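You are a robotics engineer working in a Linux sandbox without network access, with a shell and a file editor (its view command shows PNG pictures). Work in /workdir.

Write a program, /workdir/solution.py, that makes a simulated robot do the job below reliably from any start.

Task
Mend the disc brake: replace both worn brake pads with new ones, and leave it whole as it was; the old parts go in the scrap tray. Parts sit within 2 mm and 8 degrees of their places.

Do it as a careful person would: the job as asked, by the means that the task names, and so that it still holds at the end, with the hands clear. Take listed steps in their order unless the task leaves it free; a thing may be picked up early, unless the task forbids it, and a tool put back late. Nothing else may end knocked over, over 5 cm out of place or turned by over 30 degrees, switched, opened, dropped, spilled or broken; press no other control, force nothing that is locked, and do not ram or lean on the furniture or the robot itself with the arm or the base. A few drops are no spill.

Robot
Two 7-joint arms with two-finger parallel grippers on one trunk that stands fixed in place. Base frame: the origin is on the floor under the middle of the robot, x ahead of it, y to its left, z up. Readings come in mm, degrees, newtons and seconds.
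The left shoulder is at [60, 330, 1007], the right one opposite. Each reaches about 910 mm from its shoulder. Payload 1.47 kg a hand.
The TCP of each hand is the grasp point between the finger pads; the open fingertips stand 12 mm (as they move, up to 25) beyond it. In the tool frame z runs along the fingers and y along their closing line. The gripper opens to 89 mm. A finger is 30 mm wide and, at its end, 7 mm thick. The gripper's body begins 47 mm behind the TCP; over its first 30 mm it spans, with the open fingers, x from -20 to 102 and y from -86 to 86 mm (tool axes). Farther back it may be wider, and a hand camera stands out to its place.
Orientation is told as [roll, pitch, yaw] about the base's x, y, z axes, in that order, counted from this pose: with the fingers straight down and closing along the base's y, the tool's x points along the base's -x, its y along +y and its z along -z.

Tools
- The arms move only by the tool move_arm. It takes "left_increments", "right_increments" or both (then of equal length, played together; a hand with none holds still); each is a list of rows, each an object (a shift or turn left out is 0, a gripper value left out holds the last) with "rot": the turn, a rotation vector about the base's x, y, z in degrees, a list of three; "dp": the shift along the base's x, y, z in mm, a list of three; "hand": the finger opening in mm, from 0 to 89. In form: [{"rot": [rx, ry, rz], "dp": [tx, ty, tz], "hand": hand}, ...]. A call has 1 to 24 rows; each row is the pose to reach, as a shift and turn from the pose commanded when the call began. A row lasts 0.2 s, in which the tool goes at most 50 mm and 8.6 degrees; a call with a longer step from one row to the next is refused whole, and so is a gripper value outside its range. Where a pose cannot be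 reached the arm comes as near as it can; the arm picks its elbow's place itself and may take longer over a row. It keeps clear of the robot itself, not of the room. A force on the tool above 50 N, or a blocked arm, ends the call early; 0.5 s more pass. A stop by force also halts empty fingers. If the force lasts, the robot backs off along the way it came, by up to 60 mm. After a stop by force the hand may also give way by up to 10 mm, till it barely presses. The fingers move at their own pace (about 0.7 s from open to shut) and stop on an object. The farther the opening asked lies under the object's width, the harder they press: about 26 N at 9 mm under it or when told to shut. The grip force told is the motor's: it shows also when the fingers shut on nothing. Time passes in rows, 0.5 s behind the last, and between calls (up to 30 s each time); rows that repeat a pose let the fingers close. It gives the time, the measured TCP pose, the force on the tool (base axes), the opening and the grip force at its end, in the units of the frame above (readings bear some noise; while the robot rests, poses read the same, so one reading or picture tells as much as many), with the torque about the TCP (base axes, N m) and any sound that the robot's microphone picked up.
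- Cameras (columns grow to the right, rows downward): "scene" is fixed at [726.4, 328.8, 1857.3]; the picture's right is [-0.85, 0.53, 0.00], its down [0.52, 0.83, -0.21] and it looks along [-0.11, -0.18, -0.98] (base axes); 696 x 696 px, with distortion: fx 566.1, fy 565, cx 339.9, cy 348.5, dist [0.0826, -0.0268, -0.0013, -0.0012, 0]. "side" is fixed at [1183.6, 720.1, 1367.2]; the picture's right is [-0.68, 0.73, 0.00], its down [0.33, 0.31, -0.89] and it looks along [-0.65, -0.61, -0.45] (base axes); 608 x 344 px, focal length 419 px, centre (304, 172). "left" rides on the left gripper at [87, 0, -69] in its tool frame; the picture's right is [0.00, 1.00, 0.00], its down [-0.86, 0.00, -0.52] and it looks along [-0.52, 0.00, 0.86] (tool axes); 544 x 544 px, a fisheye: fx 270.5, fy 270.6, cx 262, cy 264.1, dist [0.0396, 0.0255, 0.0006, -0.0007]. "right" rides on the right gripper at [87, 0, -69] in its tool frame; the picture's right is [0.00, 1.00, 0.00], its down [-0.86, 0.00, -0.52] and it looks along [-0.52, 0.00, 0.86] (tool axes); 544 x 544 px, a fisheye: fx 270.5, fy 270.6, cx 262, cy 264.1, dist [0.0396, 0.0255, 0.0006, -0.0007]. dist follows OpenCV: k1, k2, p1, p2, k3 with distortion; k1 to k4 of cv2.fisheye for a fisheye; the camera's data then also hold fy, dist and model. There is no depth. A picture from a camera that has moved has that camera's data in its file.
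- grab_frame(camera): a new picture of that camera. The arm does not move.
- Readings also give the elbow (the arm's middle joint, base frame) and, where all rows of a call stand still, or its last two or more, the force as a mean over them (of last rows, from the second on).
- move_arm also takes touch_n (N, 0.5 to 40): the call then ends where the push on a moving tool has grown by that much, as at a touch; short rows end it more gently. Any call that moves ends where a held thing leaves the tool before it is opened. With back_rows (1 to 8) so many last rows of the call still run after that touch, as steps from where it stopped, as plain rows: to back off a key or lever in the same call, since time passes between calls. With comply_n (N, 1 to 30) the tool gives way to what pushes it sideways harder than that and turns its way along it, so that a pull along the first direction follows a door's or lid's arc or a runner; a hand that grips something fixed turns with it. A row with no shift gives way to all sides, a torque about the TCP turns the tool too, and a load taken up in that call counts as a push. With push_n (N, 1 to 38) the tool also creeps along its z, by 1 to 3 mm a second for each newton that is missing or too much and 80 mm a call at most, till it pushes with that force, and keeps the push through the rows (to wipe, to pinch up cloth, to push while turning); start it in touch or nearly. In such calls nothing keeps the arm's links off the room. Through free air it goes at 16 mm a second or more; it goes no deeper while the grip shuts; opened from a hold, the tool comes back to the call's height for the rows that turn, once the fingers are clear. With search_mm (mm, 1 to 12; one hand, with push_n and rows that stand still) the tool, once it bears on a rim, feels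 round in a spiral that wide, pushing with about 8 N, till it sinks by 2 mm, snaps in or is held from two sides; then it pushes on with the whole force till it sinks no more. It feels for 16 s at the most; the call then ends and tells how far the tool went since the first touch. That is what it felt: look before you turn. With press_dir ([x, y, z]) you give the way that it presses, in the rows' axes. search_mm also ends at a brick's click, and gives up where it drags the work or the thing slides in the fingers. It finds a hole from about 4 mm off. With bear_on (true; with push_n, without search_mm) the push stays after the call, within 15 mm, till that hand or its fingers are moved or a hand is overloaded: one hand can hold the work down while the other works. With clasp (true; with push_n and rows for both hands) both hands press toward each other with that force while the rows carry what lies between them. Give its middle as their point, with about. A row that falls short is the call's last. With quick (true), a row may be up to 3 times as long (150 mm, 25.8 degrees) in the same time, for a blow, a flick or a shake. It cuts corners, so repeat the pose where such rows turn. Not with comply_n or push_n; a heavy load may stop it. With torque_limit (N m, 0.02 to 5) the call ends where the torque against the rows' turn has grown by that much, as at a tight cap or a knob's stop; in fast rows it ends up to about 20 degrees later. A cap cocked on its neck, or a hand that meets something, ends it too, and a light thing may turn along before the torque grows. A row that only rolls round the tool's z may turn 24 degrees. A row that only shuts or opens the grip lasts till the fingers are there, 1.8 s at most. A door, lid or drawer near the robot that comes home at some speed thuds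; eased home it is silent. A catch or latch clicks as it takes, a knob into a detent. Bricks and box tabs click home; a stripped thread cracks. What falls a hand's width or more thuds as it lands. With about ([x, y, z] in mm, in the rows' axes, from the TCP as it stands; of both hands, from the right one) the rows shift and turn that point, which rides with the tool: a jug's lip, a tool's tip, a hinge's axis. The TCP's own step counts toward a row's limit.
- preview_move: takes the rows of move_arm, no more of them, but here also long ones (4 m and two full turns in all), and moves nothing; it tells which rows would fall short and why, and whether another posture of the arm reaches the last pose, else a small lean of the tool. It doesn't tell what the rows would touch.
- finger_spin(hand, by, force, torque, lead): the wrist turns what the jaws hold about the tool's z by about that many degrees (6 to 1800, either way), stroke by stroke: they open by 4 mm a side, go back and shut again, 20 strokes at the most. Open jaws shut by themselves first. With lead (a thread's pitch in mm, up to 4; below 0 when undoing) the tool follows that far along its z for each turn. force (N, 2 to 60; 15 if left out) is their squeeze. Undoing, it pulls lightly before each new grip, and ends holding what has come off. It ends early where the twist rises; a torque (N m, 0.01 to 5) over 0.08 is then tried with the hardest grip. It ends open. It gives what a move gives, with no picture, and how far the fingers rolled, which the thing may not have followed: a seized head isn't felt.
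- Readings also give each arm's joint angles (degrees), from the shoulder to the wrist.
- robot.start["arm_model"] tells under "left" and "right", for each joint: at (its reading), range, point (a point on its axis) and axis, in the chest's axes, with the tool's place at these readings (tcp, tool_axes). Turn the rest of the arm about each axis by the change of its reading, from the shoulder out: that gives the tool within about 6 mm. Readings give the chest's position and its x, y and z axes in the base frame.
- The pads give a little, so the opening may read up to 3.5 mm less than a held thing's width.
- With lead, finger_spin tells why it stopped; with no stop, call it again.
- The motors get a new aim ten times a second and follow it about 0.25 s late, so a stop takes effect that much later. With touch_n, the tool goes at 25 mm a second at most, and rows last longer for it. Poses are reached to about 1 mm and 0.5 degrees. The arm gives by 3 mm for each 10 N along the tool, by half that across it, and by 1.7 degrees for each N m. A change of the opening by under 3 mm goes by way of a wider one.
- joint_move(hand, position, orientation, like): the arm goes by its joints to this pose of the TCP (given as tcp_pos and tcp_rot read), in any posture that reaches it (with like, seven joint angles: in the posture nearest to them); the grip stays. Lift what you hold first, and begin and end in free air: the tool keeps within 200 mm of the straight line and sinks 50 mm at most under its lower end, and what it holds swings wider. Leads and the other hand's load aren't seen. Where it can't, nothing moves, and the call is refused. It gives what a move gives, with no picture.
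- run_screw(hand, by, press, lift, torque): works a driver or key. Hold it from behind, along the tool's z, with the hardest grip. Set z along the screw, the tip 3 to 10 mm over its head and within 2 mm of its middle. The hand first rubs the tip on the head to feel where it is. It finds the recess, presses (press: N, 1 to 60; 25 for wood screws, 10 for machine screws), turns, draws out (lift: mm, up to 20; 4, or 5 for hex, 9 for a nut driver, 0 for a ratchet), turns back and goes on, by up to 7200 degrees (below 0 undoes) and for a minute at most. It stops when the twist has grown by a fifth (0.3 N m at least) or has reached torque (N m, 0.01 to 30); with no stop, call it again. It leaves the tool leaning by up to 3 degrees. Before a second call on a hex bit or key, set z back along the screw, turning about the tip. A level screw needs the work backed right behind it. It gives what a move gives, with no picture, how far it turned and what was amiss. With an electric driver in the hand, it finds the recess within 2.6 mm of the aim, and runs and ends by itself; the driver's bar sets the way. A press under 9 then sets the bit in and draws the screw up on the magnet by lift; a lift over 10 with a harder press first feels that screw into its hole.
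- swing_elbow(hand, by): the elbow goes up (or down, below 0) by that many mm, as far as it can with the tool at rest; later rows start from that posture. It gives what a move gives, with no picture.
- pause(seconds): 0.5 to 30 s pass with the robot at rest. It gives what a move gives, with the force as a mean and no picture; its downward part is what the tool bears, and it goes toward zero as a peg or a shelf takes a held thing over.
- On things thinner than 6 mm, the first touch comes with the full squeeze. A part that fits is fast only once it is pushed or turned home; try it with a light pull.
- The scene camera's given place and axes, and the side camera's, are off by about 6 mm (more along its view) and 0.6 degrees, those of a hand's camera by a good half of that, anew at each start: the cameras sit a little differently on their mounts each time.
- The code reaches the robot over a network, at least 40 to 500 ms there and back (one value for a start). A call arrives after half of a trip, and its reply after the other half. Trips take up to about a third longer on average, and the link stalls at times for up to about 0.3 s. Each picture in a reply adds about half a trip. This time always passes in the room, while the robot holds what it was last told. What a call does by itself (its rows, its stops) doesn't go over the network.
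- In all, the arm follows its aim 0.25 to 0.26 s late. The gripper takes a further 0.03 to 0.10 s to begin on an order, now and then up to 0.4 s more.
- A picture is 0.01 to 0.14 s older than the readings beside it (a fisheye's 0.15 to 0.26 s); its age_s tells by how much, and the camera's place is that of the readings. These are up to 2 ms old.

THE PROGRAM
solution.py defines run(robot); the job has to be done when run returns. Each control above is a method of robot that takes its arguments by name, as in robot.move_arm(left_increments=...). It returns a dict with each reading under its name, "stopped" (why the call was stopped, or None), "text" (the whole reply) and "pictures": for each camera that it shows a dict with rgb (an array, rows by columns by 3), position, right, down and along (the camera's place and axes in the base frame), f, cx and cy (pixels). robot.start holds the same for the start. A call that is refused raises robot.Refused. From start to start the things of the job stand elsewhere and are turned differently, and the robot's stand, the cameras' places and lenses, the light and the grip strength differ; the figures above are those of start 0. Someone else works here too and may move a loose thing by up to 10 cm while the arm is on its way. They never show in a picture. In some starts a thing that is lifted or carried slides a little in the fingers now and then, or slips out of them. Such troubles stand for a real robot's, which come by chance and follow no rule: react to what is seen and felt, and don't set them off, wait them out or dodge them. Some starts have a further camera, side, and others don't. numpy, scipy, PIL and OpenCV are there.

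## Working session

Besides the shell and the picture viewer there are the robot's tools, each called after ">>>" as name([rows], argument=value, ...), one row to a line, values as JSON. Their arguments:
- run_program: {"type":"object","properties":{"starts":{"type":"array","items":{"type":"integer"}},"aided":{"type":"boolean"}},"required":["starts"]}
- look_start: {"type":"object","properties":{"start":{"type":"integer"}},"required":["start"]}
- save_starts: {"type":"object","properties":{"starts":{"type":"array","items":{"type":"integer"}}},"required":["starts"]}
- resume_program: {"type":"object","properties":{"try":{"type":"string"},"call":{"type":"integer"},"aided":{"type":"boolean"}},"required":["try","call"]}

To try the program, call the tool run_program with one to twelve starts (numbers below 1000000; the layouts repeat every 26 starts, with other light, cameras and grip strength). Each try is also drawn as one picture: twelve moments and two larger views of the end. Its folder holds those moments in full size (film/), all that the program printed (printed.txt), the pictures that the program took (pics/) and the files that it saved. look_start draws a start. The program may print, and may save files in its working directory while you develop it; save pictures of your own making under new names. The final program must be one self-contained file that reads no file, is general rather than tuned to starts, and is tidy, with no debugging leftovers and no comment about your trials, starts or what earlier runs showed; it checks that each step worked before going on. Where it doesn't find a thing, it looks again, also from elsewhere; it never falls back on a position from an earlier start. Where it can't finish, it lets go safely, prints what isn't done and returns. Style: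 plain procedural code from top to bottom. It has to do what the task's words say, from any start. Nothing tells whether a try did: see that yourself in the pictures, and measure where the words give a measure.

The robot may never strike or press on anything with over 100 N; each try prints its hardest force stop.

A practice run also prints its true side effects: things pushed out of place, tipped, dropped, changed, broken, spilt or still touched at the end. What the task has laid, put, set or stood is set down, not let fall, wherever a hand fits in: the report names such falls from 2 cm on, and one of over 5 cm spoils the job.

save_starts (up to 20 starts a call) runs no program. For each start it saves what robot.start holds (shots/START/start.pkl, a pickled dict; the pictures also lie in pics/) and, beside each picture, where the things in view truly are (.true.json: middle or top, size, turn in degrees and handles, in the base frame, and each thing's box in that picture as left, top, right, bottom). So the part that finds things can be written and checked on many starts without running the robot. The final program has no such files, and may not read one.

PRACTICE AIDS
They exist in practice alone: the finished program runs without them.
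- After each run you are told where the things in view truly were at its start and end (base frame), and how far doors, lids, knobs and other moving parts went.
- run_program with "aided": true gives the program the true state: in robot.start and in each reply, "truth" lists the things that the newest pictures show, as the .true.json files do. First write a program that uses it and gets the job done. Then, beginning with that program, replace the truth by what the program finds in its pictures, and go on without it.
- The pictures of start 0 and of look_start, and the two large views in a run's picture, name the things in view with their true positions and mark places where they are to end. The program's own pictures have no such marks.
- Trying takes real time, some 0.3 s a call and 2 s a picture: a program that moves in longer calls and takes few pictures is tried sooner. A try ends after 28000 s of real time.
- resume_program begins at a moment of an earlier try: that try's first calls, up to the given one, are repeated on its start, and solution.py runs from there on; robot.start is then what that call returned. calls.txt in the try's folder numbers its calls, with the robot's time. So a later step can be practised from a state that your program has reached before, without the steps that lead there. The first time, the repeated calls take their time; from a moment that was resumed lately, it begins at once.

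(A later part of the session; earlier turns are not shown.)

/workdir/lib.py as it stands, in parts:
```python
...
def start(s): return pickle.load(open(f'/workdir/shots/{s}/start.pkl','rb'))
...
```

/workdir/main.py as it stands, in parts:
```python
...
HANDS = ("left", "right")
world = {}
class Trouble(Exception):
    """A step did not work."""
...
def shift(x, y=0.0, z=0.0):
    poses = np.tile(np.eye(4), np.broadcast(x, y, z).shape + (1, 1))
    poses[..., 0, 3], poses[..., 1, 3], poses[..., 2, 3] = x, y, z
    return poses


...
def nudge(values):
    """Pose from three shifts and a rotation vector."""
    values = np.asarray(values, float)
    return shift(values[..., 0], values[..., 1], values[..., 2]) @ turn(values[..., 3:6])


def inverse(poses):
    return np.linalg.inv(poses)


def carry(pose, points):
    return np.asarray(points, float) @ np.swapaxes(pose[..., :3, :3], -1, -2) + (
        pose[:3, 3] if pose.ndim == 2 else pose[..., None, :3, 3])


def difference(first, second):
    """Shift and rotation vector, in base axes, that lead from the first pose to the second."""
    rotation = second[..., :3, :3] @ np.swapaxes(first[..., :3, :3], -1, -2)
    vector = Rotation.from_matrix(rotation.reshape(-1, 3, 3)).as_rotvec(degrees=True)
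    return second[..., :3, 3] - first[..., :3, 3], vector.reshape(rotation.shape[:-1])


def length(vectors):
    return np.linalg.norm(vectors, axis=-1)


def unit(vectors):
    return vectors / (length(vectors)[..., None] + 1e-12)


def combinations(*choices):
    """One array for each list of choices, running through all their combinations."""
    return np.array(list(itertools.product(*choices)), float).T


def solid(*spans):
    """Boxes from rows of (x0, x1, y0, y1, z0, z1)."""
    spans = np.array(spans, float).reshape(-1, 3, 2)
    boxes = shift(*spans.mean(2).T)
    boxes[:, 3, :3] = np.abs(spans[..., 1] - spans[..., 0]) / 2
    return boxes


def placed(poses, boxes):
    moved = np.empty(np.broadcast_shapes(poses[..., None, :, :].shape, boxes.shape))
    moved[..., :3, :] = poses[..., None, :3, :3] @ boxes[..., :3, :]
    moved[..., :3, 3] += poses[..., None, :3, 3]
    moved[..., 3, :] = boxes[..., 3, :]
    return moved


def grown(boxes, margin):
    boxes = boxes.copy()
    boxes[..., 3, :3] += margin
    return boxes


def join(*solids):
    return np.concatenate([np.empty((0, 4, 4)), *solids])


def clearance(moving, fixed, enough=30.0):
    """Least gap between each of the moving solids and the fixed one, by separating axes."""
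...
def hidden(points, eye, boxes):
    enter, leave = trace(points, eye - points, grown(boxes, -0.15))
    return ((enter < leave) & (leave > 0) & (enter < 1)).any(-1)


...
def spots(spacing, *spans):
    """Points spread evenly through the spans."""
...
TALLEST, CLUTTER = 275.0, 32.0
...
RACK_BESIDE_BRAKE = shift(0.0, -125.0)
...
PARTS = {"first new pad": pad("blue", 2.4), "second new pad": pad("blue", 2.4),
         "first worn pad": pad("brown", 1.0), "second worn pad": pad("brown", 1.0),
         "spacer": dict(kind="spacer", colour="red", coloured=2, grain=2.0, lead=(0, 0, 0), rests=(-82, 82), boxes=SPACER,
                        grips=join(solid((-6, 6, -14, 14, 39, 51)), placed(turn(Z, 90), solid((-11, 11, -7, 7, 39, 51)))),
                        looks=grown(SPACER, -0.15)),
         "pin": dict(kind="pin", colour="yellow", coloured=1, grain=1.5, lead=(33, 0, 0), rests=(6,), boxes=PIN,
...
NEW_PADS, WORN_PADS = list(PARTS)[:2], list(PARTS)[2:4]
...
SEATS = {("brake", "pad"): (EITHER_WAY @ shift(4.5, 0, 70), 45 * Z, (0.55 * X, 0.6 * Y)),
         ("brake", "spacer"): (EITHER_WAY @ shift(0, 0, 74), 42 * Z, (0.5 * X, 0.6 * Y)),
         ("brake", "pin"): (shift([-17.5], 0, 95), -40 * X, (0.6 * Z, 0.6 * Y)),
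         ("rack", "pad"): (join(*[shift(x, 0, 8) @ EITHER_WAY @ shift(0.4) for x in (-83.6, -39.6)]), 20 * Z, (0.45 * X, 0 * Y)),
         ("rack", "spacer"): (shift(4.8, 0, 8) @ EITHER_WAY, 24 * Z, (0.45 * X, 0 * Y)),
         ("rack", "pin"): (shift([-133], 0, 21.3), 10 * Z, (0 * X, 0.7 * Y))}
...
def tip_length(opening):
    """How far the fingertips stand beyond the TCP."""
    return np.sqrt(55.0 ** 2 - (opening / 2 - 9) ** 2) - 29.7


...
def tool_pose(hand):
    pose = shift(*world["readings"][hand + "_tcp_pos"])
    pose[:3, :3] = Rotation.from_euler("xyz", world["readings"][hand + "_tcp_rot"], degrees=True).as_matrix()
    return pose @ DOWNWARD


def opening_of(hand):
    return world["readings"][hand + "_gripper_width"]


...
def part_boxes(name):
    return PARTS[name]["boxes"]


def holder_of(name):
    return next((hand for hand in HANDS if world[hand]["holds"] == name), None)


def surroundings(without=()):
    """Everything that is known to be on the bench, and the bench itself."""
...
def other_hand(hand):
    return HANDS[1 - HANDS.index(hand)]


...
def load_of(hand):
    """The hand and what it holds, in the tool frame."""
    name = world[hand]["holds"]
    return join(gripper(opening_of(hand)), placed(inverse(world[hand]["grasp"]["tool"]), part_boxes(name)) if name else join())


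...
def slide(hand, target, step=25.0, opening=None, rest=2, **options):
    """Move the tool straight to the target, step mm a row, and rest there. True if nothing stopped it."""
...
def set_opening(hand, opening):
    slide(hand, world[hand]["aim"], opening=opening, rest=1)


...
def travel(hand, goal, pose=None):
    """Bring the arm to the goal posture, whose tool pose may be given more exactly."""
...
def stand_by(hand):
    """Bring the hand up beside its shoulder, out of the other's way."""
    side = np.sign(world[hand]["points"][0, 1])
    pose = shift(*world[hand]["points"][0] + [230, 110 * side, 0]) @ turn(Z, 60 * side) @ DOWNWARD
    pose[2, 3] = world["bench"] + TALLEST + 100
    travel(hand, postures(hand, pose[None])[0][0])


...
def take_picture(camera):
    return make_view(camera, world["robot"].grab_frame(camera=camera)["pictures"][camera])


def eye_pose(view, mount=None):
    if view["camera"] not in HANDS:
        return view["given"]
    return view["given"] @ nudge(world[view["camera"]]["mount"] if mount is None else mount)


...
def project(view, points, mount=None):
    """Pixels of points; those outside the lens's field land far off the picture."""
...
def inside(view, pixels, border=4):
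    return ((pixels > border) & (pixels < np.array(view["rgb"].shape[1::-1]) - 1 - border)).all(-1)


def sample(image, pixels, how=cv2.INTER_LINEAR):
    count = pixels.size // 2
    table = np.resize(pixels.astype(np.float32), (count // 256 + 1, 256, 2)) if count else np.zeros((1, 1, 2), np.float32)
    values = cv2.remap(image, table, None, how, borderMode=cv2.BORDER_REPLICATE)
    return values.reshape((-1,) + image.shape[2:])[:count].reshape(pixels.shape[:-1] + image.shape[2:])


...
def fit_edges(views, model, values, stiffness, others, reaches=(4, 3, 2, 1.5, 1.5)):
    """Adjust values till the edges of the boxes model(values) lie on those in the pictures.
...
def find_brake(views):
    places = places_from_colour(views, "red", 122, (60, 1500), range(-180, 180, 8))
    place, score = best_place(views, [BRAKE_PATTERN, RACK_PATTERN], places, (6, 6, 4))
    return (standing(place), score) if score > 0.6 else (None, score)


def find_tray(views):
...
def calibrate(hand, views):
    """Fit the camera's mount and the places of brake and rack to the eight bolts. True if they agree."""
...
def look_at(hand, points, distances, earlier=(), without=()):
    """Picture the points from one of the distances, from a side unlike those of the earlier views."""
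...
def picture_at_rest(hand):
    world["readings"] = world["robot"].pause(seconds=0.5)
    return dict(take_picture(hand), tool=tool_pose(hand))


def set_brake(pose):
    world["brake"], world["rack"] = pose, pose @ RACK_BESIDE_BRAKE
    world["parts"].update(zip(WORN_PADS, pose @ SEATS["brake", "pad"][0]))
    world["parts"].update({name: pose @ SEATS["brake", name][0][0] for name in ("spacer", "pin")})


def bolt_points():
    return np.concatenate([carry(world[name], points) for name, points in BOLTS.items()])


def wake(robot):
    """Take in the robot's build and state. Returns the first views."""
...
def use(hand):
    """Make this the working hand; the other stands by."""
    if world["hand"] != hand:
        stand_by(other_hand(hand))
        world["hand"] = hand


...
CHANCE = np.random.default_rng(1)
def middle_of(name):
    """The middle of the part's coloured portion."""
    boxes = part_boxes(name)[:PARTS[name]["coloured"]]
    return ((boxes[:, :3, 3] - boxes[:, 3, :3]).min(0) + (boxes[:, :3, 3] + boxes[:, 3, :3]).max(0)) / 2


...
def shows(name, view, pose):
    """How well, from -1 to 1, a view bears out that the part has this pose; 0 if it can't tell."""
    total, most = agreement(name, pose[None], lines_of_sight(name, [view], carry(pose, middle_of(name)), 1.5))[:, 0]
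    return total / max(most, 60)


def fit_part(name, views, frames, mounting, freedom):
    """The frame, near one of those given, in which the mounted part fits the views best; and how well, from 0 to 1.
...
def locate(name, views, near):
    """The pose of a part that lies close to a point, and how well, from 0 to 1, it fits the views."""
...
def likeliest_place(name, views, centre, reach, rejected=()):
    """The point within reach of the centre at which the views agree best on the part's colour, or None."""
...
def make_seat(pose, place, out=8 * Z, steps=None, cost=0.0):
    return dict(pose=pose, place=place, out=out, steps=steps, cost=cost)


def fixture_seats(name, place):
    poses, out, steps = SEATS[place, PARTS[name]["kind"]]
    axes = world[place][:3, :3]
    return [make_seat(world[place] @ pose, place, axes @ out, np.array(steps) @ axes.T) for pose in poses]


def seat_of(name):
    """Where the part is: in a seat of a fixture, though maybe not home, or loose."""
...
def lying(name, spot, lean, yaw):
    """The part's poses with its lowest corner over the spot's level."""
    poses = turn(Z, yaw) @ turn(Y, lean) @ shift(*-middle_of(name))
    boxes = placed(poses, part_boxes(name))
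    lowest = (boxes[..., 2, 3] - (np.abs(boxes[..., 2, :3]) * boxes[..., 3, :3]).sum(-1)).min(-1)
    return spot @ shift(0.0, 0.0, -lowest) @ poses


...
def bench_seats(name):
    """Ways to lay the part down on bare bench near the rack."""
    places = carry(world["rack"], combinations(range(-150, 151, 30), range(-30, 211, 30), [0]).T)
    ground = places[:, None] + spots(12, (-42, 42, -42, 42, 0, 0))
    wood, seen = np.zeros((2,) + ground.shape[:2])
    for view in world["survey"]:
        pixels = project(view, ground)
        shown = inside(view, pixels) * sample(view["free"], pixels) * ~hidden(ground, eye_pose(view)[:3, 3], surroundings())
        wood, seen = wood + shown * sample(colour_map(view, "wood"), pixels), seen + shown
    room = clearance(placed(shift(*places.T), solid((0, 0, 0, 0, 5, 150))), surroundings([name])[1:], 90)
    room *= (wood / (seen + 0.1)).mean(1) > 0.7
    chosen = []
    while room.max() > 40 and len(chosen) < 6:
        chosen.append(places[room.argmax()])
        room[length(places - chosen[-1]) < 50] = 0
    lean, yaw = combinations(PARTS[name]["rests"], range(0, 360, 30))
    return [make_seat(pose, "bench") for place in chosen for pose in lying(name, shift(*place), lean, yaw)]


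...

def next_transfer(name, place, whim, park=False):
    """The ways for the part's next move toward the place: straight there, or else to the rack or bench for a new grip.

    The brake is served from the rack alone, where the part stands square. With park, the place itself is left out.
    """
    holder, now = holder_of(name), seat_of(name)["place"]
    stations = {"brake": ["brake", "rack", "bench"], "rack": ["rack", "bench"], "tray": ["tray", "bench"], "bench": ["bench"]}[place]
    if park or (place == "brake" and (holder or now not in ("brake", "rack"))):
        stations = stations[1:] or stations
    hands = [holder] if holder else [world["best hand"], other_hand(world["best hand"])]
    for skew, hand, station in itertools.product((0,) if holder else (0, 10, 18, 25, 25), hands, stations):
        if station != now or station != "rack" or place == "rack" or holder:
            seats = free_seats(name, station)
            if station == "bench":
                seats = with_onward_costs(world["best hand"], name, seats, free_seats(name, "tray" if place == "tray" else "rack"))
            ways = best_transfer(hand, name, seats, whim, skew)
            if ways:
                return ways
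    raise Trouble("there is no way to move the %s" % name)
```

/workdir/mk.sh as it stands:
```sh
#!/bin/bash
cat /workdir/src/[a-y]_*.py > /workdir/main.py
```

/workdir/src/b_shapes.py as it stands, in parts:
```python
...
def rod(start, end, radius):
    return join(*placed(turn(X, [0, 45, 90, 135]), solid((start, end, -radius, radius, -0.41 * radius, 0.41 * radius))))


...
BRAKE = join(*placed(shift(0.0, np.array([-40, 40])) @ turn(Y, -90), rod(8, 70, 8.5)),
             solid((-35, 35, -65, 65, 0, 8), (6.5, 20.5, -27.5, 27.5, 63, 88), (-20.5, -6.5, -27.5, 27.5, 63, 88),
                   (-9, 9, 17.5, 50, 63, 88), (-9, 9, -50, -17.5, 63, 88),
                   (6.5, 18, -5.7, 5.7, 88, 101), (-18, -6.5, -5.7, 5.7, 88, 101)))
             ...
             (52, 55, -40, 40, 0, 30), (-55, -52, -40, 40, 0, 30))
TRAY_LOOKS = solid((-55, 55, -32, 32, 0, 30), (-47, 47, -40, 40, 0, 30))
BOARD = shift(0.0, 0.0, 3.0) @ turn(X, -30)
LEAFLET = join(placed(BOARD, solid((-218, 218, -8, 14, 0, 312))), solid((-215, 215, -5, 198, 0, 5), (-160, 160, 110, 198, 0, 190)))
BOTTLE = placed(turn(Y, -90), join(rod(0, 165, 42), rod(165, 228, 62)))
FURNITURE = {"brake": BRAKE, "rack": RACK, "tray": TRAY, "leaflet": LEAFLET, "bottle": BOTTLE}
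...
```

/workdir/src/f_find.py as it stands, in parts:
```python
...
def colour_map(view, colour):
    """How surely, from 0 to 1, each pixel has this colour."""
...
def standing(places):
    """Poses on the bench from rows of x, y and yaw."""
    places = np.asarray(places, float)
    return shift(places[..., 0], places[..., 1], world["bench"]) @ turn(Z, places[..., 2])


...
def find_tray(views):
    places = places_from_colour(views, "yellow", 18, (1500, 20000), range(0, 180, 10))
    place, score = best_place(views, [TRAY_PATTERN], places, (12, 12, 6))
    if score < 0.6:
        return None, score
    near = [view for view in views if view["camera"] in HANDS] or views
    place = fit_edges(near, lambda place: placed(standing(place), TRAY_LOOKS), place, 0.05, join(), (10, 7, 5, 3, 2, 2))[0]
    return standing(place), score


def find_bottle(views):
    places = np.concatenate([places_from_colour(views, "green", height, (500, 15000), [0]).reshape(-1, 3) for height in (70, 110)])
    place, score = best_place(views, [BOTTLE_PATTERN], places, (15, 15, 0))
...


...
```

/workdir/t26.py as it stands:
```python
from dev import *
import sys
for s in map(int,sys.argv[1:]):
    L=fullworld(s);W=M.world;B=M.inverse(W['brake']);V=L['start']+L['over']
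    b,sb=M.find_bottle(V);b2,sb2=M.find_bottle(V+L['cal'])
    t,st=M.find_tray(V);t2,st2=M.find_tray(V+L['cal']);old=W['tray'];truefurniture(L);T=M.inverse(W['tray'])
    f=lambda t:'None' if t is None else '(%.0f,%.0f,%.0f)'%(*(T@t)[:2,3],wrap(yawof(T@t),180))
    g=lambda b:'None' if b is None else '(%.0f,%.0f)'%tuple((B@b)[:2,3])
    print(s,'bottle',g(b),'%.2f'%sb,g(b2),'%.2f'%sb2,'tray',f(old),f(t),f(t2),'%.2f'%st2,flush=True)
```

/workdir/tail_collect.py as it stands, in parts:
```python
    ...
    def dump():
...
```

View /workdir/v/a.png

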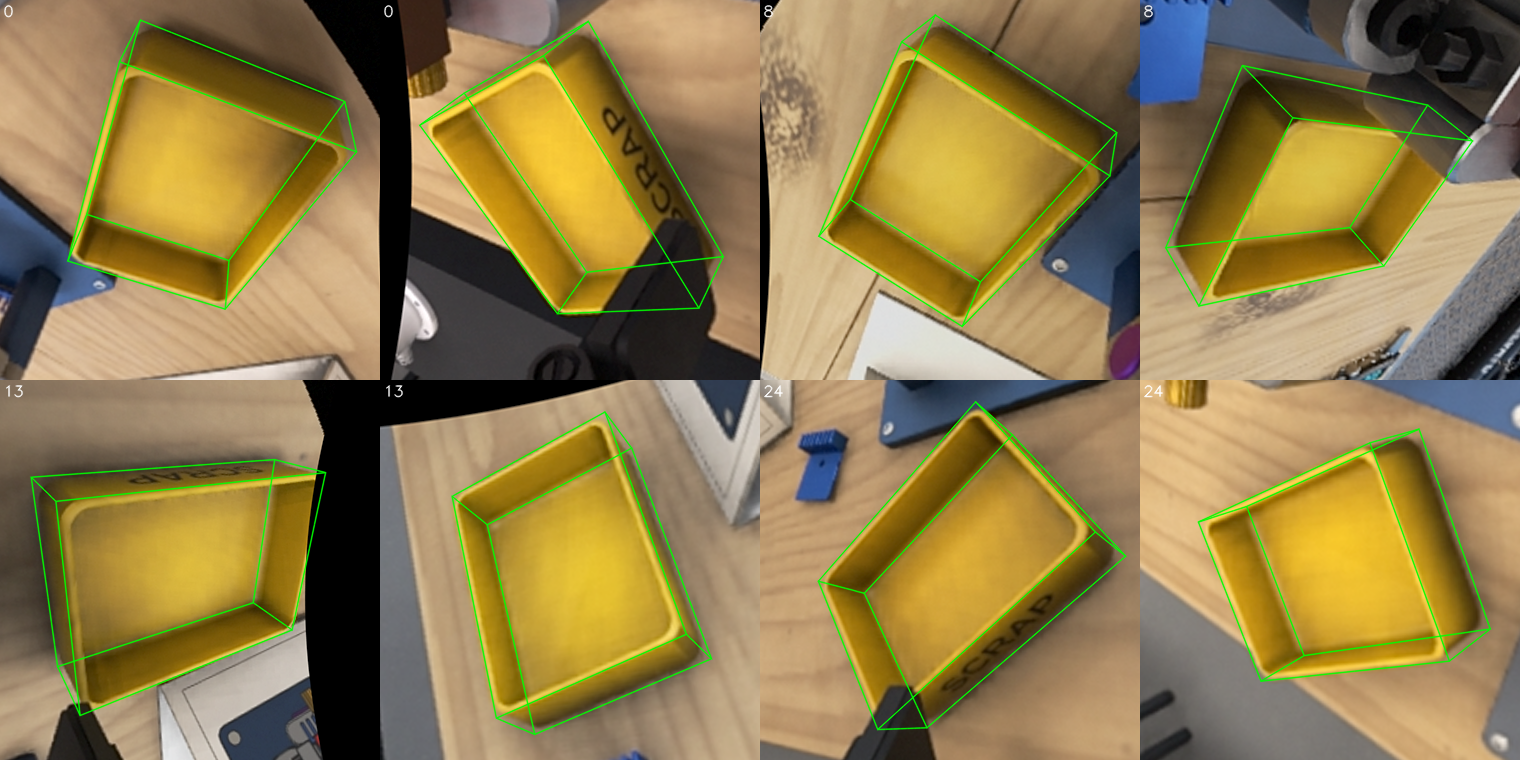

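```bash
cd /workdir && python3 - <<'E'
p='src/f_find.py';s=open(p).read()
s=s.replace('''    near = [view for view in views if view["camera"] in HANDS] or views
    place = fit_edges(near, lambda place: placed(standing(place), TRAY_LOOKS), place, 0.05, join(), (10, 7, 5, 3, 2, 2))[0]
''','''    shapes = [dict(view, tone=60 * colour_map(view, "yellow")[..., None]) for view in views if view["camera"] in HANDS]
    place = fit_edges(shapes, lambda place: placed(standing(place), TRAY_LOOKS), place, 0.05,
                      placed(world["brake"], BRAKE), (20, 14, 8, 5, 3, 2))[0]
''')
open(p,'w').write(s)
p='src/b_shapes.py';s=open(p).read()
s=s.replace("rod(0, 165, 42), rod(165, 228, 62)","rod(0, 165, 44), rod(165, 228, 68)").replace("TRAY_LOOKS = solid((-55, 55, -32, 32, 0, 30), (-47, 47, -40, 40, 0, 30))","TRAY_LOOKS = solid((-55, 55, -37, 37, 0, 30), (-52, 52, -40, 40, 0, 30))")
open(p,'w').write(s)
s=open('t26.py').read()
s=s.replace("b,sb=M.find_bottle(V);b2,sb2=M.find_bottle(V+L['cal'])","pass").replace("'bottle',g(b),'%.2f'%sb,g(b2),'%.2f'%sb2,","").replace("f(old),","").replace("(%.0f,%.0f,%.0f)","(%.1f,%.1f,%.1f)").replace(",flush=True",",flush=True,end=' | '")
open('t26.py','w').write(s)
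E
./mk.sh; (OMP_NUM_THREADS=1 python3 t26.py $(seq 0 12) > o0 2>&1 &  OMP_NUM_THREADS=1 python3 t26.py $(seq 13 25) > o1 2>&1; wait); cat o0 o1
```

```text
0 tray (-0.1,0.0,-0.4) (0.0,0.4,-0.6) 1.25 | 1 tray (-1.5,-0.2,-0.2) (-1.9,-0.4,-0.0) 1.32 | 2 tray (0.4,2.4,1.6) (-1.9,1.6,0.5) 1.24 | 3 tray (3.1,-1.4,-0.3) (0.9,-1.8,-1.5) 1.26 | 4 tray (0.4,0.9,1.3) (0.1,1.2,0.8) 1.22 | 5 tray (-0.4,0.9,0.3) (0.0,0.6,0.4) 1.13 | 6 tray (-0.6,-0.6,-2.2) (-1.6,-1.0,0.4) 1.21 | 7 tray (-1.8,-0.3,-0.5) (-2.0,-0.3,0.3) 1.43 | 8 tray (-0.2,1.0,-0.9) (0.8,0.1,-1.1) 0.93 | 9 tray (-0.5,-1.4,0.7) (-1.4,-1.0,1.2) 1.26 | 10 tray (-0.2,-1.0,-0.0) (-1.2,-0.6,0.3) 1.31 | 11 tray (0.2,0.1,-2.0) (-0.1,1.1,-0.5) 1.21 | 12 tray (0.5,0.1,0.9) (0.7,-0.2,0.1) 1.24 | 13 tray (-1.2,-0.8,-0.8) (-1.8,-1.3,1.1) 1.25 | 14 tray (0.4,-0.3,-2.3) (-1.5,-0.0,2.0) 1.16 | 15 tray (-1.6,-1.7,0.3) (-1.8,-1.8,0.8) 1.16 | 16 tray (-0.7,0.0,0.4) (-1.5,0.1,0.4) 1.24 | 17 tray (-1.1,0.1,-1.1) (-1.6,-0.3,1.1) 1.24 | 18 tray (-0.0,-0.5,0.8) (-0.9,-0.7,0.6) 1.42 | 19 tray (1.1,-1.5,1.6) (-0.8,-1.4,1.5) 1.18 | 20 tray (-0.6,-0.8,-0.2) (-1.3,-1.1,0.4) 1.16 | 21 tray (0.3,0.0,-0.7) (-0.2,0.4,-0.0) 1.31 | 22 tray (-2.4,-1.0,0.6) (-1.8,-0.1,0.0) 1.17 | 23 tray (-1.3,-1.9,1.9) (-1.9,-0.8,-1.2) 1.20 | 24 tray (-0.3,0.4,-0.2) (-0.1,0.1,0.1) 1.14 | 25 tray (-1.0,0.2,0.1) (-1.4,-0.0,0.5) 1.35 | 
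```

```bash
cd /workdir && cat > src/j_handle.py <<'E'


# ---------------------------------------------------------------- handling a part

def look_over(points):
    """Fresh views of the bench round the points, from the fixed camera and from high above."""
    use(world["best hand"])
    views = []
    for point in points:
        views.append(look_at(world["hand"], point[None], (400, 470, 540), views))
    return views + [take_picture("scene")]


def find(name):
    """Take a close look at the part: where it is thought to be, or else wherever its colour shows."""
    known, rejected, overview = name in world["parts"], [], world["survey"]
    centre = near = carry(world["parts"][name], middle_of(name)) if known else world["rack"][:3, 3]
    for attempt in range(6):
        if attempt % 2:
            overview = look_over(carry(world["brake"], [[-60, -110, 0], [60, 0, 0], [-60, 90, 0]]))
        if attempt or not known:
            near = likeliest_place(name, overview, centre, 380, rejected)
        if near is None:
            continue
        views, hands = [], [world["best hand"], other_hand(world["best hand"])]
        while len(views) < 3 and near is not None and hands:
            try:
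                use(hands[0])
                views.append(look_at(hands[0], near + spots(12, (-18, 18, -18, 18, 0, 8)), (130, 170, 220), views, [name]))
            except Trouble:
                hands.pop(0)
        spot = likeliest_place(name, views, near, 28)
        pose, quality = (None, 0) if spot is None else locate(name, views, spot)
        if quality > 0.2:
            world["parts"][name] = pose
            world["unsure"].discard(name)
            return
        rejected.append(near)
    raise Trouble("the %s is nowhere to be seen" % name)


def gripping(hand):
    grasp = world[hand]["grasp"]
    return grasp["width"] - 4.5 < opening_of(hand) < grasp["opening"] - 4 and world["readings"][hand + "_gripper_force"] > 8


def let_go(hand):
    """Open the fingers; what they held is taken to be where they are, till it has been looked at."""
    name, grasp = world[hand]["holds"], world[hand]["grasp"]
    world["parts"][name] = tool_pose(hand) @ inverse(grasp["tool"])
    world["unsure"].add(name)
    world[hand]["holds"] = None
    set_opening(hand, grasp["opening"])


def withdraw(hand, poses, force):
    """Go back from a seat to free air. A part that sticks or slips is left behind."""
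    for pose in poses[1:]:
        if not slide(hand, pose, step=5, rest=0, touch_n=force):
            if world[hand]["holds"]:
                let_go(hand)
            if not slide(hand, pose, step=3, touch_n=25):
                raise Trouble("the %s hand is caught" % hand)


def take(name, way):
    """Grip the part and bring it to free air."""
    hand, grasp, (home, start, hover) = way["hand"], way["grasp"].copy(), way["poses"]
    use(hand)
    set_opening(hand, grasp["opening"])
    travel(hand, way["joints"], hover)
    world["unsure"].add(name)
    if shows(name, picture_at_rest(hand), world["parts"][name]) < -0.15:
        raise Trouble("the %s is no longer where it was" % name)
    if slide(hand, start, step=4, touch_n=3):
        approach = shift(*3 * unit(start[:3, 3] - home[:3, 3])) @ home
        bias = trim(hand, approach) if slide(hand, approach, step=2, touch_n=3) else None
        if bias is not None:
            slide(hand, shift(*bias) @ home, step=1, touch_n=3)
    offset, twist = difference(np.eye(4), inverse(home) @ tool_pose(hand))
    if length(offset) < 2:
        grasp["tool"] = grasp["tool"] @ nudge(np.append(offset, twist) * [1, 0, 1, 0, 1, 0])
        world[hand].update(holds=name, grasp=grasp)
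        set_opening(hand, max(grasp["width"] - 12, 0))
        if not gripping(hand):
            let_go(hand)
    withdraw(hand, way["poses"], 20 if way["seat"]["place"] == "brake" else 10)
    if world[hand]["holds"] != name or not gripping(hand):
        raise Trouble("the %s did not come away in the fingers" % name)
    world["unsure"].discard(name)


def trim(hand, target):
    """Work off what the tool lacks of a target that it was sent to. Returns by how much it has to aim beside it."""
    for _ in range(2):
        lack = target[:3, 3] - tool_pose(hand)[:3, 3]
        if length(lack) > 0.25:
            slide(hand, shift(*lack) @ world[hand]["aim"], touch_n=3)
    return world[hand]["aim"][:3, 3] - tool_pose(hand)[:3, 3]


def measure_hold(hand, view):
    """See whether the part has slid in the fingers, and if so take its new place there. Returns how far it went."""
    name, grasp = world[hand]["holds"], world[hand]["grasp"]
    pivot, freedom = shift(0, 0, tip_length(grasp["width"]) - 5), [1, 0, 1, 0, 1, 0]
    mounting = inverse(grasp["tool"] @ pivot)
    slides = CHANCE.normal(size=(600, 6)) * [3, 0, 4, 0, 12, 0] * (np.arange(600) > 0)[:, None]
    frame, quality = fit_part(name, [view], view["tool"] @ pivot @ nudge(slides), mounting, freedom)
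    ends = [PARTS[name]["lead"], middle_of(name)]
    moved = length(carry(frame @ mounting, ends) - carry(view["tool"] @ pivot @ mounting, ends)).max()
    if quality < 0.2 or moved < 1.5:
        return 0.0
    grasp["tool"] = inverse(frame @ mounting) @ view["tool"]
    return moved


def feel_in(hand, home, seat, firm):
    """Bring the held part home; where it meets a rim, lift it a little and try beside that. True once it is in."""
    axis, grid = unit(seat["out"]), combinations(range(-3, 4), range(-2, 3)).T
    pattern = np.unique(grid @ seat["steps"], axis=0)
    pattern = pattern[np.argsort(length(pattern))]
    bias = trim(hand, shift(*seat["out"]) @ home)
    centre, tried, deepest = np.zeros(3), 0, np.inf
    for _ in range(45):
        beside = centre + pattern[tried % len(pattern)]
        error = tool_pose(hand)[:3, 3] - home[:3, 3]
        slide(hand, shift(*beside + bias + axis * ((error - bias) @ axis)) @ home, touch_n=6)
        slide(hand, shift(*beside + bias - 2.5 * axis) @ home, step=1.2, touch_n=min(3.5 + tried / 5, 8))
        error = tool_pose(hand)[:3, 3] - home[:3, 3]
        if firm and error @ axis < 6 and gripping(hand):
            slide(hand, shift(*beside + bias - 6 * axis) @ home, step=1, touch_n=firm)
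            error = tool_pose(hand)[:3, 3] - home[:3, 3]
        short = error @ axis
        if short < 1.3 or not gripping(hand):
            return gripping(hand)
        bias = bias + (beside - error + short * axis) / 2
        centre, tried, deepest = (beside, 1, short) if short < deepest - 1.5 else (centre, tried + 1, deepest)
        if tried > max(len(pattern), 8) or (short < 4 and tried > 4):
            break
        slide(hand, shift(*2.5 * axis) @ world[hand]["aim"])
    return short < 4


def tray_is_there(view):
    points = carry(world["tray"], spots(8, (-50, 50, -35, 35, 6, 6)))
    pixels = project(view, points)
    shown = inside(view, pixels) * sample(view["free"], pixels) * ~hidden(
        points, eye_pose(view)[:3, 3], grown(join(surroundings(["tray"]), placed(view["tool"], load_of(view["camera"]))), 3))
    return (shown * (1 - sample(colour_map(view, "yellow"), pixels))).sum() <= 0.15 * shown.sum() + 1


def put(name, way):
    """Carry the held part to its seat, set it in, let go and leave."""
    hand, seat = way["hand"], way["seat"]
    travel(hand, way["joints"], way["poses"][2])
    view = picture_at_rest(hand)
    if not gripping(hand):
        raise Trouble("the %s has slipped out" % name)
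    if seat["place"] == "tray" and not tray_is_there(view):
        look_round(["tray"], [])
        raise Trouble("the tray is no longer where it was")
    if measure_hold(hand, view) > 5:
        raise Trouble("the %s has slid in the fingers" % name)
    poses = seat["pose"] @ world[hand]["grasp"]["tool"] @ inverse(way["poses"][0]) @ way["poses"]
    down = slide(hand, poses[1], step=4, touch_n=3)
    if down and seat["steps"] is not None:
        down = feel_in(hand, poses[0], seat, 18 if (name, seat["place"]) == ("pin", "brake") else 0)
    elif down:
        down = not slide(hand, shift(0, 0, -6) @ poses[0], step=1.2, touch_n=2.5) and tool_pose(hand)[2, 3] < poses[0][2, 3] + 7
    if down or not gripping(hand):
        let_go(hand)
    withdraw(hand, poses, 20)
    if not down:
        raise Trouble("the %s did not go into its place" % name)
    if seat["place"] == "brake" and shows(name, picture_at_rest(hand), seat["pose"]) > -0.15:
        world["parts"][name] = seat["pose"]
        world["unsure"].discard(name)


def is_in(name, place):
    if holder_of(name) or name in world["unsure"]:
        return False
    seat = seat_of(name)
    return seat["place"] == place and seat.get("rise", 0) < 2.5


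def bring(name, place):
    """Move the part, by as many transfers as it takes, till it is seen to be in the place."""
    setbacks = 0
    for _ in range(24):
        if name in world["unsure"]:
            find(name)
        if is_in(name, place):
            return
        taking, putting = next_transfer(name, place, min(setbacks, 3))
        try:
            if taking:
                take(name, taking)
            put(name, putting)
        except Trouble as trouble:
            print("Setback:", trouble)
            setbacks += 1
            world["readings"] = world["robot"].pause(seconds=1)
            if holder_of(name) and not gripping(holder_of(name)):
                let_go(holder_of(name))
            if setbacks > 8:
                break
    raise Trouble("the %s could not be brought to the %s" % (name, place))
E
cat > src/k_run.py <<'E'


# ---------------------------------------------------------------- the job

FINDERS = {"tray": find_tray, "bottle": find_bottle, "leaflet": find_leaflet}


def look_round(names, views):
    """Find the named things that stand round the brake, looking from more places while one of them is missing."""
    views, looks = list(views), []
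    for x, y in ((0, -60), (0, 130), (130, -60), (-110, 30), (120, 200), (60, -180), (-90, 200)):
        looks.append(look_at(world["hand"], carry(world["brake"], [[x, y, 40]]), (420, 480, 540), looks))
        if len(looks) >= 3:
            found = {name: FINDERS[name](views + looks)[0] for name in names}
            if all(pose is not None for pose in found.values()):
                break
    world.update(found)
    if world["tray"] is None:
        raise Trouble("the scrap tray is nowhere to be seen")
    return looks


def search_brake(views):
    """Find the brake roughly: in the first views, or else with the arms out of the way and from the hands."""
    for hand in HANDS:
        rise = world["bench"] + TALLEST + 60 - tool_pose(hand)[2, 3]
        if rise > 0:
            slide(hand, shift(0, 0, rise) @ tool_pose(hand))
    for hand, x, y in [("right", 520, -100), ("right", 480, -420), ("left", 520, 100), ("left", 480, 420), (None, 0, 0)]:
        brake = find_brake(views)[0]
        if brake is not None:
            return set_brake(brake)
        if hand:
            use(hand)
            views += [look_at(hand, np.array([[x, y, world["bench"]]]), (480, 540, 600)), take_picture("scene")]
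    raise Trouble("the brake is nowhere to be seen")


def survey(views):
    """Find the fixtures, choose the working hand, and gauge its camera on the bolts of brake and rack."""
    search_brake(views)
    spans = {hand: length(world["brake"][:3, 3] - world[hand]["points"][0]) - 15 * (hand == "right") for hand in HANDS}
    hand = world["best hand"] = "right" if spans["right"] < 620 else min(spans, key=spans.get)
    use(hand)
    views = views + [take_picture("scene")]
    overview, close = look_round(FINDERS, views), []
    world["surveyed"] = True
    for _ in range(9):
        brake = find_brake(close if len(close) >= 5 else views + overview)[0] if len(close) in (0, 5, 7) else None
        if brake is not None:
            set_brake(brake)
        if len(close) >= 5 and calibrate(hand, close):
            break
        close.append(look_at(hand, bolt_points(), (210, 260, 330), close))
    else:
        raise Trouble("the bolts of brake and rack can't be made out")
    seat_old_parts()
    world["survey"] = overview + close
    world["tray"] = next(pose for pose in (find_tray(world["survey"])[0], world["tray"]) if pose is not None)


def near_rack(name):
    slots = join(*[placed(seat["pose"], part_boxes(part)) for part in ("pin", "spacer") for seat in fixture_seats(part, "rack")[:1]])
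    return clearance(placed(world["parts"][name][None], part_boxes(name)), slots)[0] < 14


def run(robot):
    steps = [("pin", "rack"), ("spacer", "rack"), *[(name, "tray") for name in WORN_PADS],
             *[(name, "brake") for name in NEW_PADS], ("spacer", "brake"), ("pin", "brake")]
    try:
        survey(wake(robot))
        for name in NEW_PADS:
            find(name)
        for name in NEW_PADS:
            if near_rack(name):
                bring(name, "rack")
        while steps:
            bring(*steps[0])
            steps.pop(0)
    except Trouble as trouble:
        print("Gave up:", trouble)
        print("Not done:", ", ".join("%s to the %s" % step for step in steps))
    stand_by(world["hand"])
E
python3 - <<'E'
p='/workdir/src/g_survey.py';s=open(p).read()
s=s.replace('''    world["brake"], world["rack"] = pose, pose @ RACK_BESIDE_BRAKE
    world["parts"].update(zip(WORN_PADS, pose @ SEATS["brake", "pad"][0]))
    world["parts"].update({name: pose @ SEATS["brake", name][0][0] for name in ("spacer", "pin")})
''','''    world["brake"], world["rack"] = pose, pose @ RACK_BESIDE_BRAKE
    seat_old_parts()


def seat_old_parts():
    world["parts"].update(zip(WORN_PADS, world["brake"] @ SEATS["brake", "pad"][0]))
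    world["parts"].update({name: world["brake"] @ SEATS["brake", name][0][0] for name in ("spacer", "pin")})
''')
open(p,'w').write(s)
p='/workdir/src/i_plan.py';s=open(p).read()
s=s.replace('''    lean, yaw = combinations(PARTS[name]["rests"], range(0, 360, 30))
    return [make_seat(pose, "bench") for place in chosen for pose in lying(name, shift(*place), lean, yaw)]''','''    rests = PARTS[name]["rests"]
    leans, yaws = combinations([*rests, *([-60, -30, 0, 30, 55] if holder_of(name) else [])], range(0, 360, 30))
    return [make_seat(pose, "bench", cost=50 * (lean not in rests))
            for place in chosen for pose, lean in zip(lying(name, shift(*place), leans, yaws), leans)]''')
s=s.replace('''def next_transfer(name, place, whim, park=False):''','''def next_transfer(name, place, whim):''').replace(" With park, the place itself is left out.","")
s=s.replace('''    if park or (place == "brake" and (holder or now not in ("brake", "rack"))):
        stations = stations[1:] or stations
''','''    if place == "brake" and (holder or now not in ("brake", "rack")):
        stations = stations[1:]
''')
open(p,'w').write(s)
E
cat > tail_dbg.py <<'E'


import pickle, time, sys
np.set_printoptions(precision=2,suppress=True,linewidth=200)
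LOG=[];TR={}
def _t(): return '%6.1f'%world['readings']['t']
def _B(P):
    return inverse(world['brake'])@P
def _pd(P):
    L=_B(P);return '%s x%s z%s'%(L[:3,3].round(2),L[:3,0].round(2),L[:3,2].round(3))
def _slim(v): return {k:x for k,x in v.items() if k not in('tone','log')}
def _snap(): 
    import copy
    return copy.deepcopy({k:(v if k!='readings' else {a:b for a,b in v.items() if a!='pictures'}) for k,v in world.items() if k not in('robot','dbg','survey')})
def _wrap(name,after=None,before=None):
    f=globals()[name]
    def g(*a,**k):
        if before: before(*a,**k)
        t0=time.process_time();r=f(*a,**k)
        if after: after(r,time.process_time()-t0,*a,**k)
        return r
    globals()[name]=g
def _slide(r,dt,hand,target,**k):
    R=world['readings'];heard=[l for l in R['text'].split('\n') if 'heard' in l]
    if 'brake' in world and (not r or heard or 'opening' in k or VERB):
        e=world['brake'][:3,:3].T@(tool_pose(hand)[:3,3]-target[:3,3])
        print(_t(),'   slide',_B(tool_pose(hand))[:3,3],'err',e,'F',(world['brake'][:3,:3].T@R[hand+'_contact_force']).round(1),'w',opening_of(hand),R[hand+'_gripper_force'],{a:round(float(b),1) for a,b in k.items()},str(R['stopped'])[:60] if not r else '',*heard)
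VERB=False
_wrap('slide',_slide)
def _gd(name,g):
    gr=PARTS[name]['grips'];T=g['tool']
    k=min([k for k in range(len(gr)) if abs(2*gr[k,3,1]-g['width'])<.01],key=lambda k:length(carry(inverse(T),gr[k,:3,3])-[0,0,20]))
    G=inverse(np.vstack([gr[k,:3],[0,0,0,1]]))@T;c=inverse(G)[:3,3]
    return 'g%d th%d%s b%.0f a%.0f'%(k,round(np.degrees(np.arctan2(-G[0,2],-G[2,2]))),'f' if G[1,1]<0 else '',tip_length(g['width'])-c[2],c[0])
_wrap('next_transfer',lambda r,dt,name,place,whim:print(_t(),'PLAN',name,'->',r[1]['seat']['place'],r[1]['hand'],_gd(name,r[1]['grasp']),_pd(r[1]['seat']['pose']),'cpu%.0f'%dt))
def _fit(r,dt,name,views,frames,mounting,freedom):
    P=r[0]@mounting
    LOG.append(dict(kind='locate' if all(freedom) else 'hold',name=name,views=[_slim(v) for v in views],pose=P,quality=r[1],world=_snap()))
    if all(freedom): print(_t(),'  locate',name,_pd(P),'q%.2f cpu%.0f'%(r[1],dt))
    else:
        d=difference(np.eye(4),inverse(frames[0])@r[0]);lead=PARTS[name]['lead']
        print(_t(),'  hold',name,d[0][[0,2]],'rot%.1f'%d[1][1],'lead',world['brake'][:3,:3].T@(carry(P,lead)-carry(frames[0]@mounting,lead)),'q%.2f q0 %.2f cpu%.0f'%(r[1],world['dbg'][0],dt))
_wrap('fit_part',_fit)
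def _shows(r,dt,name,view,pose):
    LOG.append(dict(kind='shows',name=name,views=[_slim(view)],pose=pose,quality=r,world=_snap()));print(_t(),'  shows',name,'%.2f'%r)
_wrap('shows',_shows)
_wrap('survey',lambda r,dt,v:print(_t(),'SURVEY',world['best hand'],world['brake'][:3,3],[(n,None if world[n] is None else _B(world[n])[:2,3].round()) for n in FINDERS],'cpu%.0f'%dt))
_run=run
def run(robot):
    try: _run(robot)
    finally:
        pickle.dump(dict(log=LOG,world=_snap(),survey=[_slim(v) for v in world.get('survey',[])]),open('log.pkl','wb'))
E
./mk.sh; cat main.py tail_dbg.py > solution.py; python3 -c "import solution"; python3 -m pyflakes main.py 2>/dev/null | head
```

```text
(no output)
```

>>> run_program(starts=[6])

```text
start 6: the program ran to its end; ended at 202 s after 126 calls; force stops 0; side effects: br pin on the floor; picture: runs/017_start6/film.png
truly, at the start (base frame, mm): pad spacer middle [550.0, 10.0, 920.0], turned -90.0 degrees; new brake pad middle [400.0, -171.0, 833.0], turned 40.0 degrees; new brake pad middle [612.0, -136.0, 827.0], turned 74.0 degrees; pad pin middle [544.0, 10.0, 915.0], turned -90.0 degrees; worn brake pad middle [560.0, 10.0, 911.0], turned -90.0 degrees; worn brake pad middle [540.0, 10.0, 911.0], turned 90.0 degrees; scrap top [435.0, 145.0, 824.0], turned -90.0 degrees; scrap tray middle [435.0, 145.0, 835.0], turned -90.0 degrees; leaflet middle [626.0, 304.0, 953.0], turned -89.0 degrees
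truly, at the end (base frame, mm): pad spacer middle [550.0, 10.0, 920.0], turned -90.0 degrees; new brake pad middle [400.0, -171.0, 833.0], turned 40.0 degrees; new brake pad middle [612.0, -136.0, 827.0], turned 74.0 degrees; pad pin middle [266.0, 139.0, 5.0], turned -85.0 degrees; worn brake pad middle [560.0, 10.0, 911.0], turned -90.0 degrees; worn brake pad middle [540.0, 10.0, 911.0], turned 90.0 degrees; scrap top [435.0, 145.0, 824.0], turned -90.0 degrees
truly, parts that move: spray bottle trigger turns from 0 (shut) to 20 (open) degrees: -0 at the start, -0 to -0 on the way, -0 at the end
CAL 32 31 0.132 [ 0.55  0.01 -8.56 -0.59  0.26  0.39 -1.85  0.01  0.09  2.14  0.01 -0.13 -0.05]
  39.7 SURVEY right [550.19  10.01 820.09] [('tray', array([-116.,  137.])), ('bottle', array([ 202., -141.])), ('leaflet', array([-22., 292.]))] cpu10
  57.7   locate first new pad [  41.84 -139.93    3.74] x[ 0.1  -0.03  0.99] z[ 0.96 -0.28 -0.1 ] q0.67 cpu3
  73.6   locate second new pad [-163.16 -164.78   16.1 ] x[ 0.21 -0.31  0.93] z[ 0.61 -0.7  -0.37] q0.72 cpu2
  73.6 PLAN pin -> rack right g0 th-15f b1 a10 [-132.99 -125.01   21.3 ] x[ 1. -0.  0.] z[0. 0. 1.] cpu0
  78.1    slide [ -90.28 -183.52   96.21] err [ 0.24 -0.32  0.45] F [ 0.3 -0.3 -0.4] w 17.7 0.1 {'opening': 18.0, 'rest': 1.0} 
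  81.9   shows pin 0.48
  94.4    slide [-39.09  -0.36 116.21] err [0.63 0.36 0.52] F [ 0.1 -0.4  0.4] w 10.9 27.9 {'opening': 0.0, 'rest': 1.0} 
  96.7    slide [-78.79   0.4  115.71] err [ 0.63  0.4  -0.07] F [0.7 0.  0.9] w 10.9 28.1 {'step': 5.0, 'rest': 0.0, 'touch_n': 20.0}  heard: pop
 100.9   hold pin [-12.73  13.26] rot-14.8 lead [-10.95   0.03 -28.69] q0.31 q0 0.15 cpu1
Setback: the pin has slid in the fingers
 103.8 PLAN pin -> rack right g0 th-30f b-15 a-5 [-132.99 -125.01   21.3 ] x[ 1. -0.  0.] z[0. 0. 1.] cpu0
 106.3   hold pin [0.81 6.06] rot-15.7 lead [ -3.21  -0.   -16.31] q0.27 q0 0.21 cpu1
Setback: the pin has slid in the fingers
 109.2 PLAN pin -> bench right g0 th-45f b-19 a-9 [-155.05   -2.02    5.65] x[-0.86  0.5  -0.1 ] z[-0.09  0.05  0.99] cpu1
 117.5   hold pin [-1.    5.84] rot-7.5 lead [  0.97  -0.55 -11.04] q0.31 q0 0.22 cpu1
Setback: the pin has slid in the fingers
 120.3 PLAN pin -> bench right g0 th-53f b-23 a-13 [-155.05   -2.02    5.65] x[-0.86  0.5  -0.1 ] z[-0.09  0.05  0.99] cpu1
 123.9   hold pin [0.01 0.05] rot0.4 lead [-0.24  0.14  0.32] q0.26 q0 0.26 cpu1
Setback: the pin did not go into its place
 138.7 PLAN pin -> bench right g0 th-53f b-23 a-13 [-152.87    0.17    5.65] x[-0.5   0.86 -0.1 ] z[-0.05  0.09  0.99] cpu1
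Setback: the pin has slipped out
 145.9    slide [-136.56  -27.87   97.41] err [-0.    0.15  0.39] F [ 1.2  0.1 -0.2] w 18.2 0.0 {'opening': 18.0, 'rest': 1.0} 
Gave up: the pin is nowhere to be seen
Not done: pin to the rack, spacer to the rack, first worn pad to the tray, second worn pad to the tray, first new pad to the brake, second new pad to the brake, spacer to the brake, pin to the brake
```

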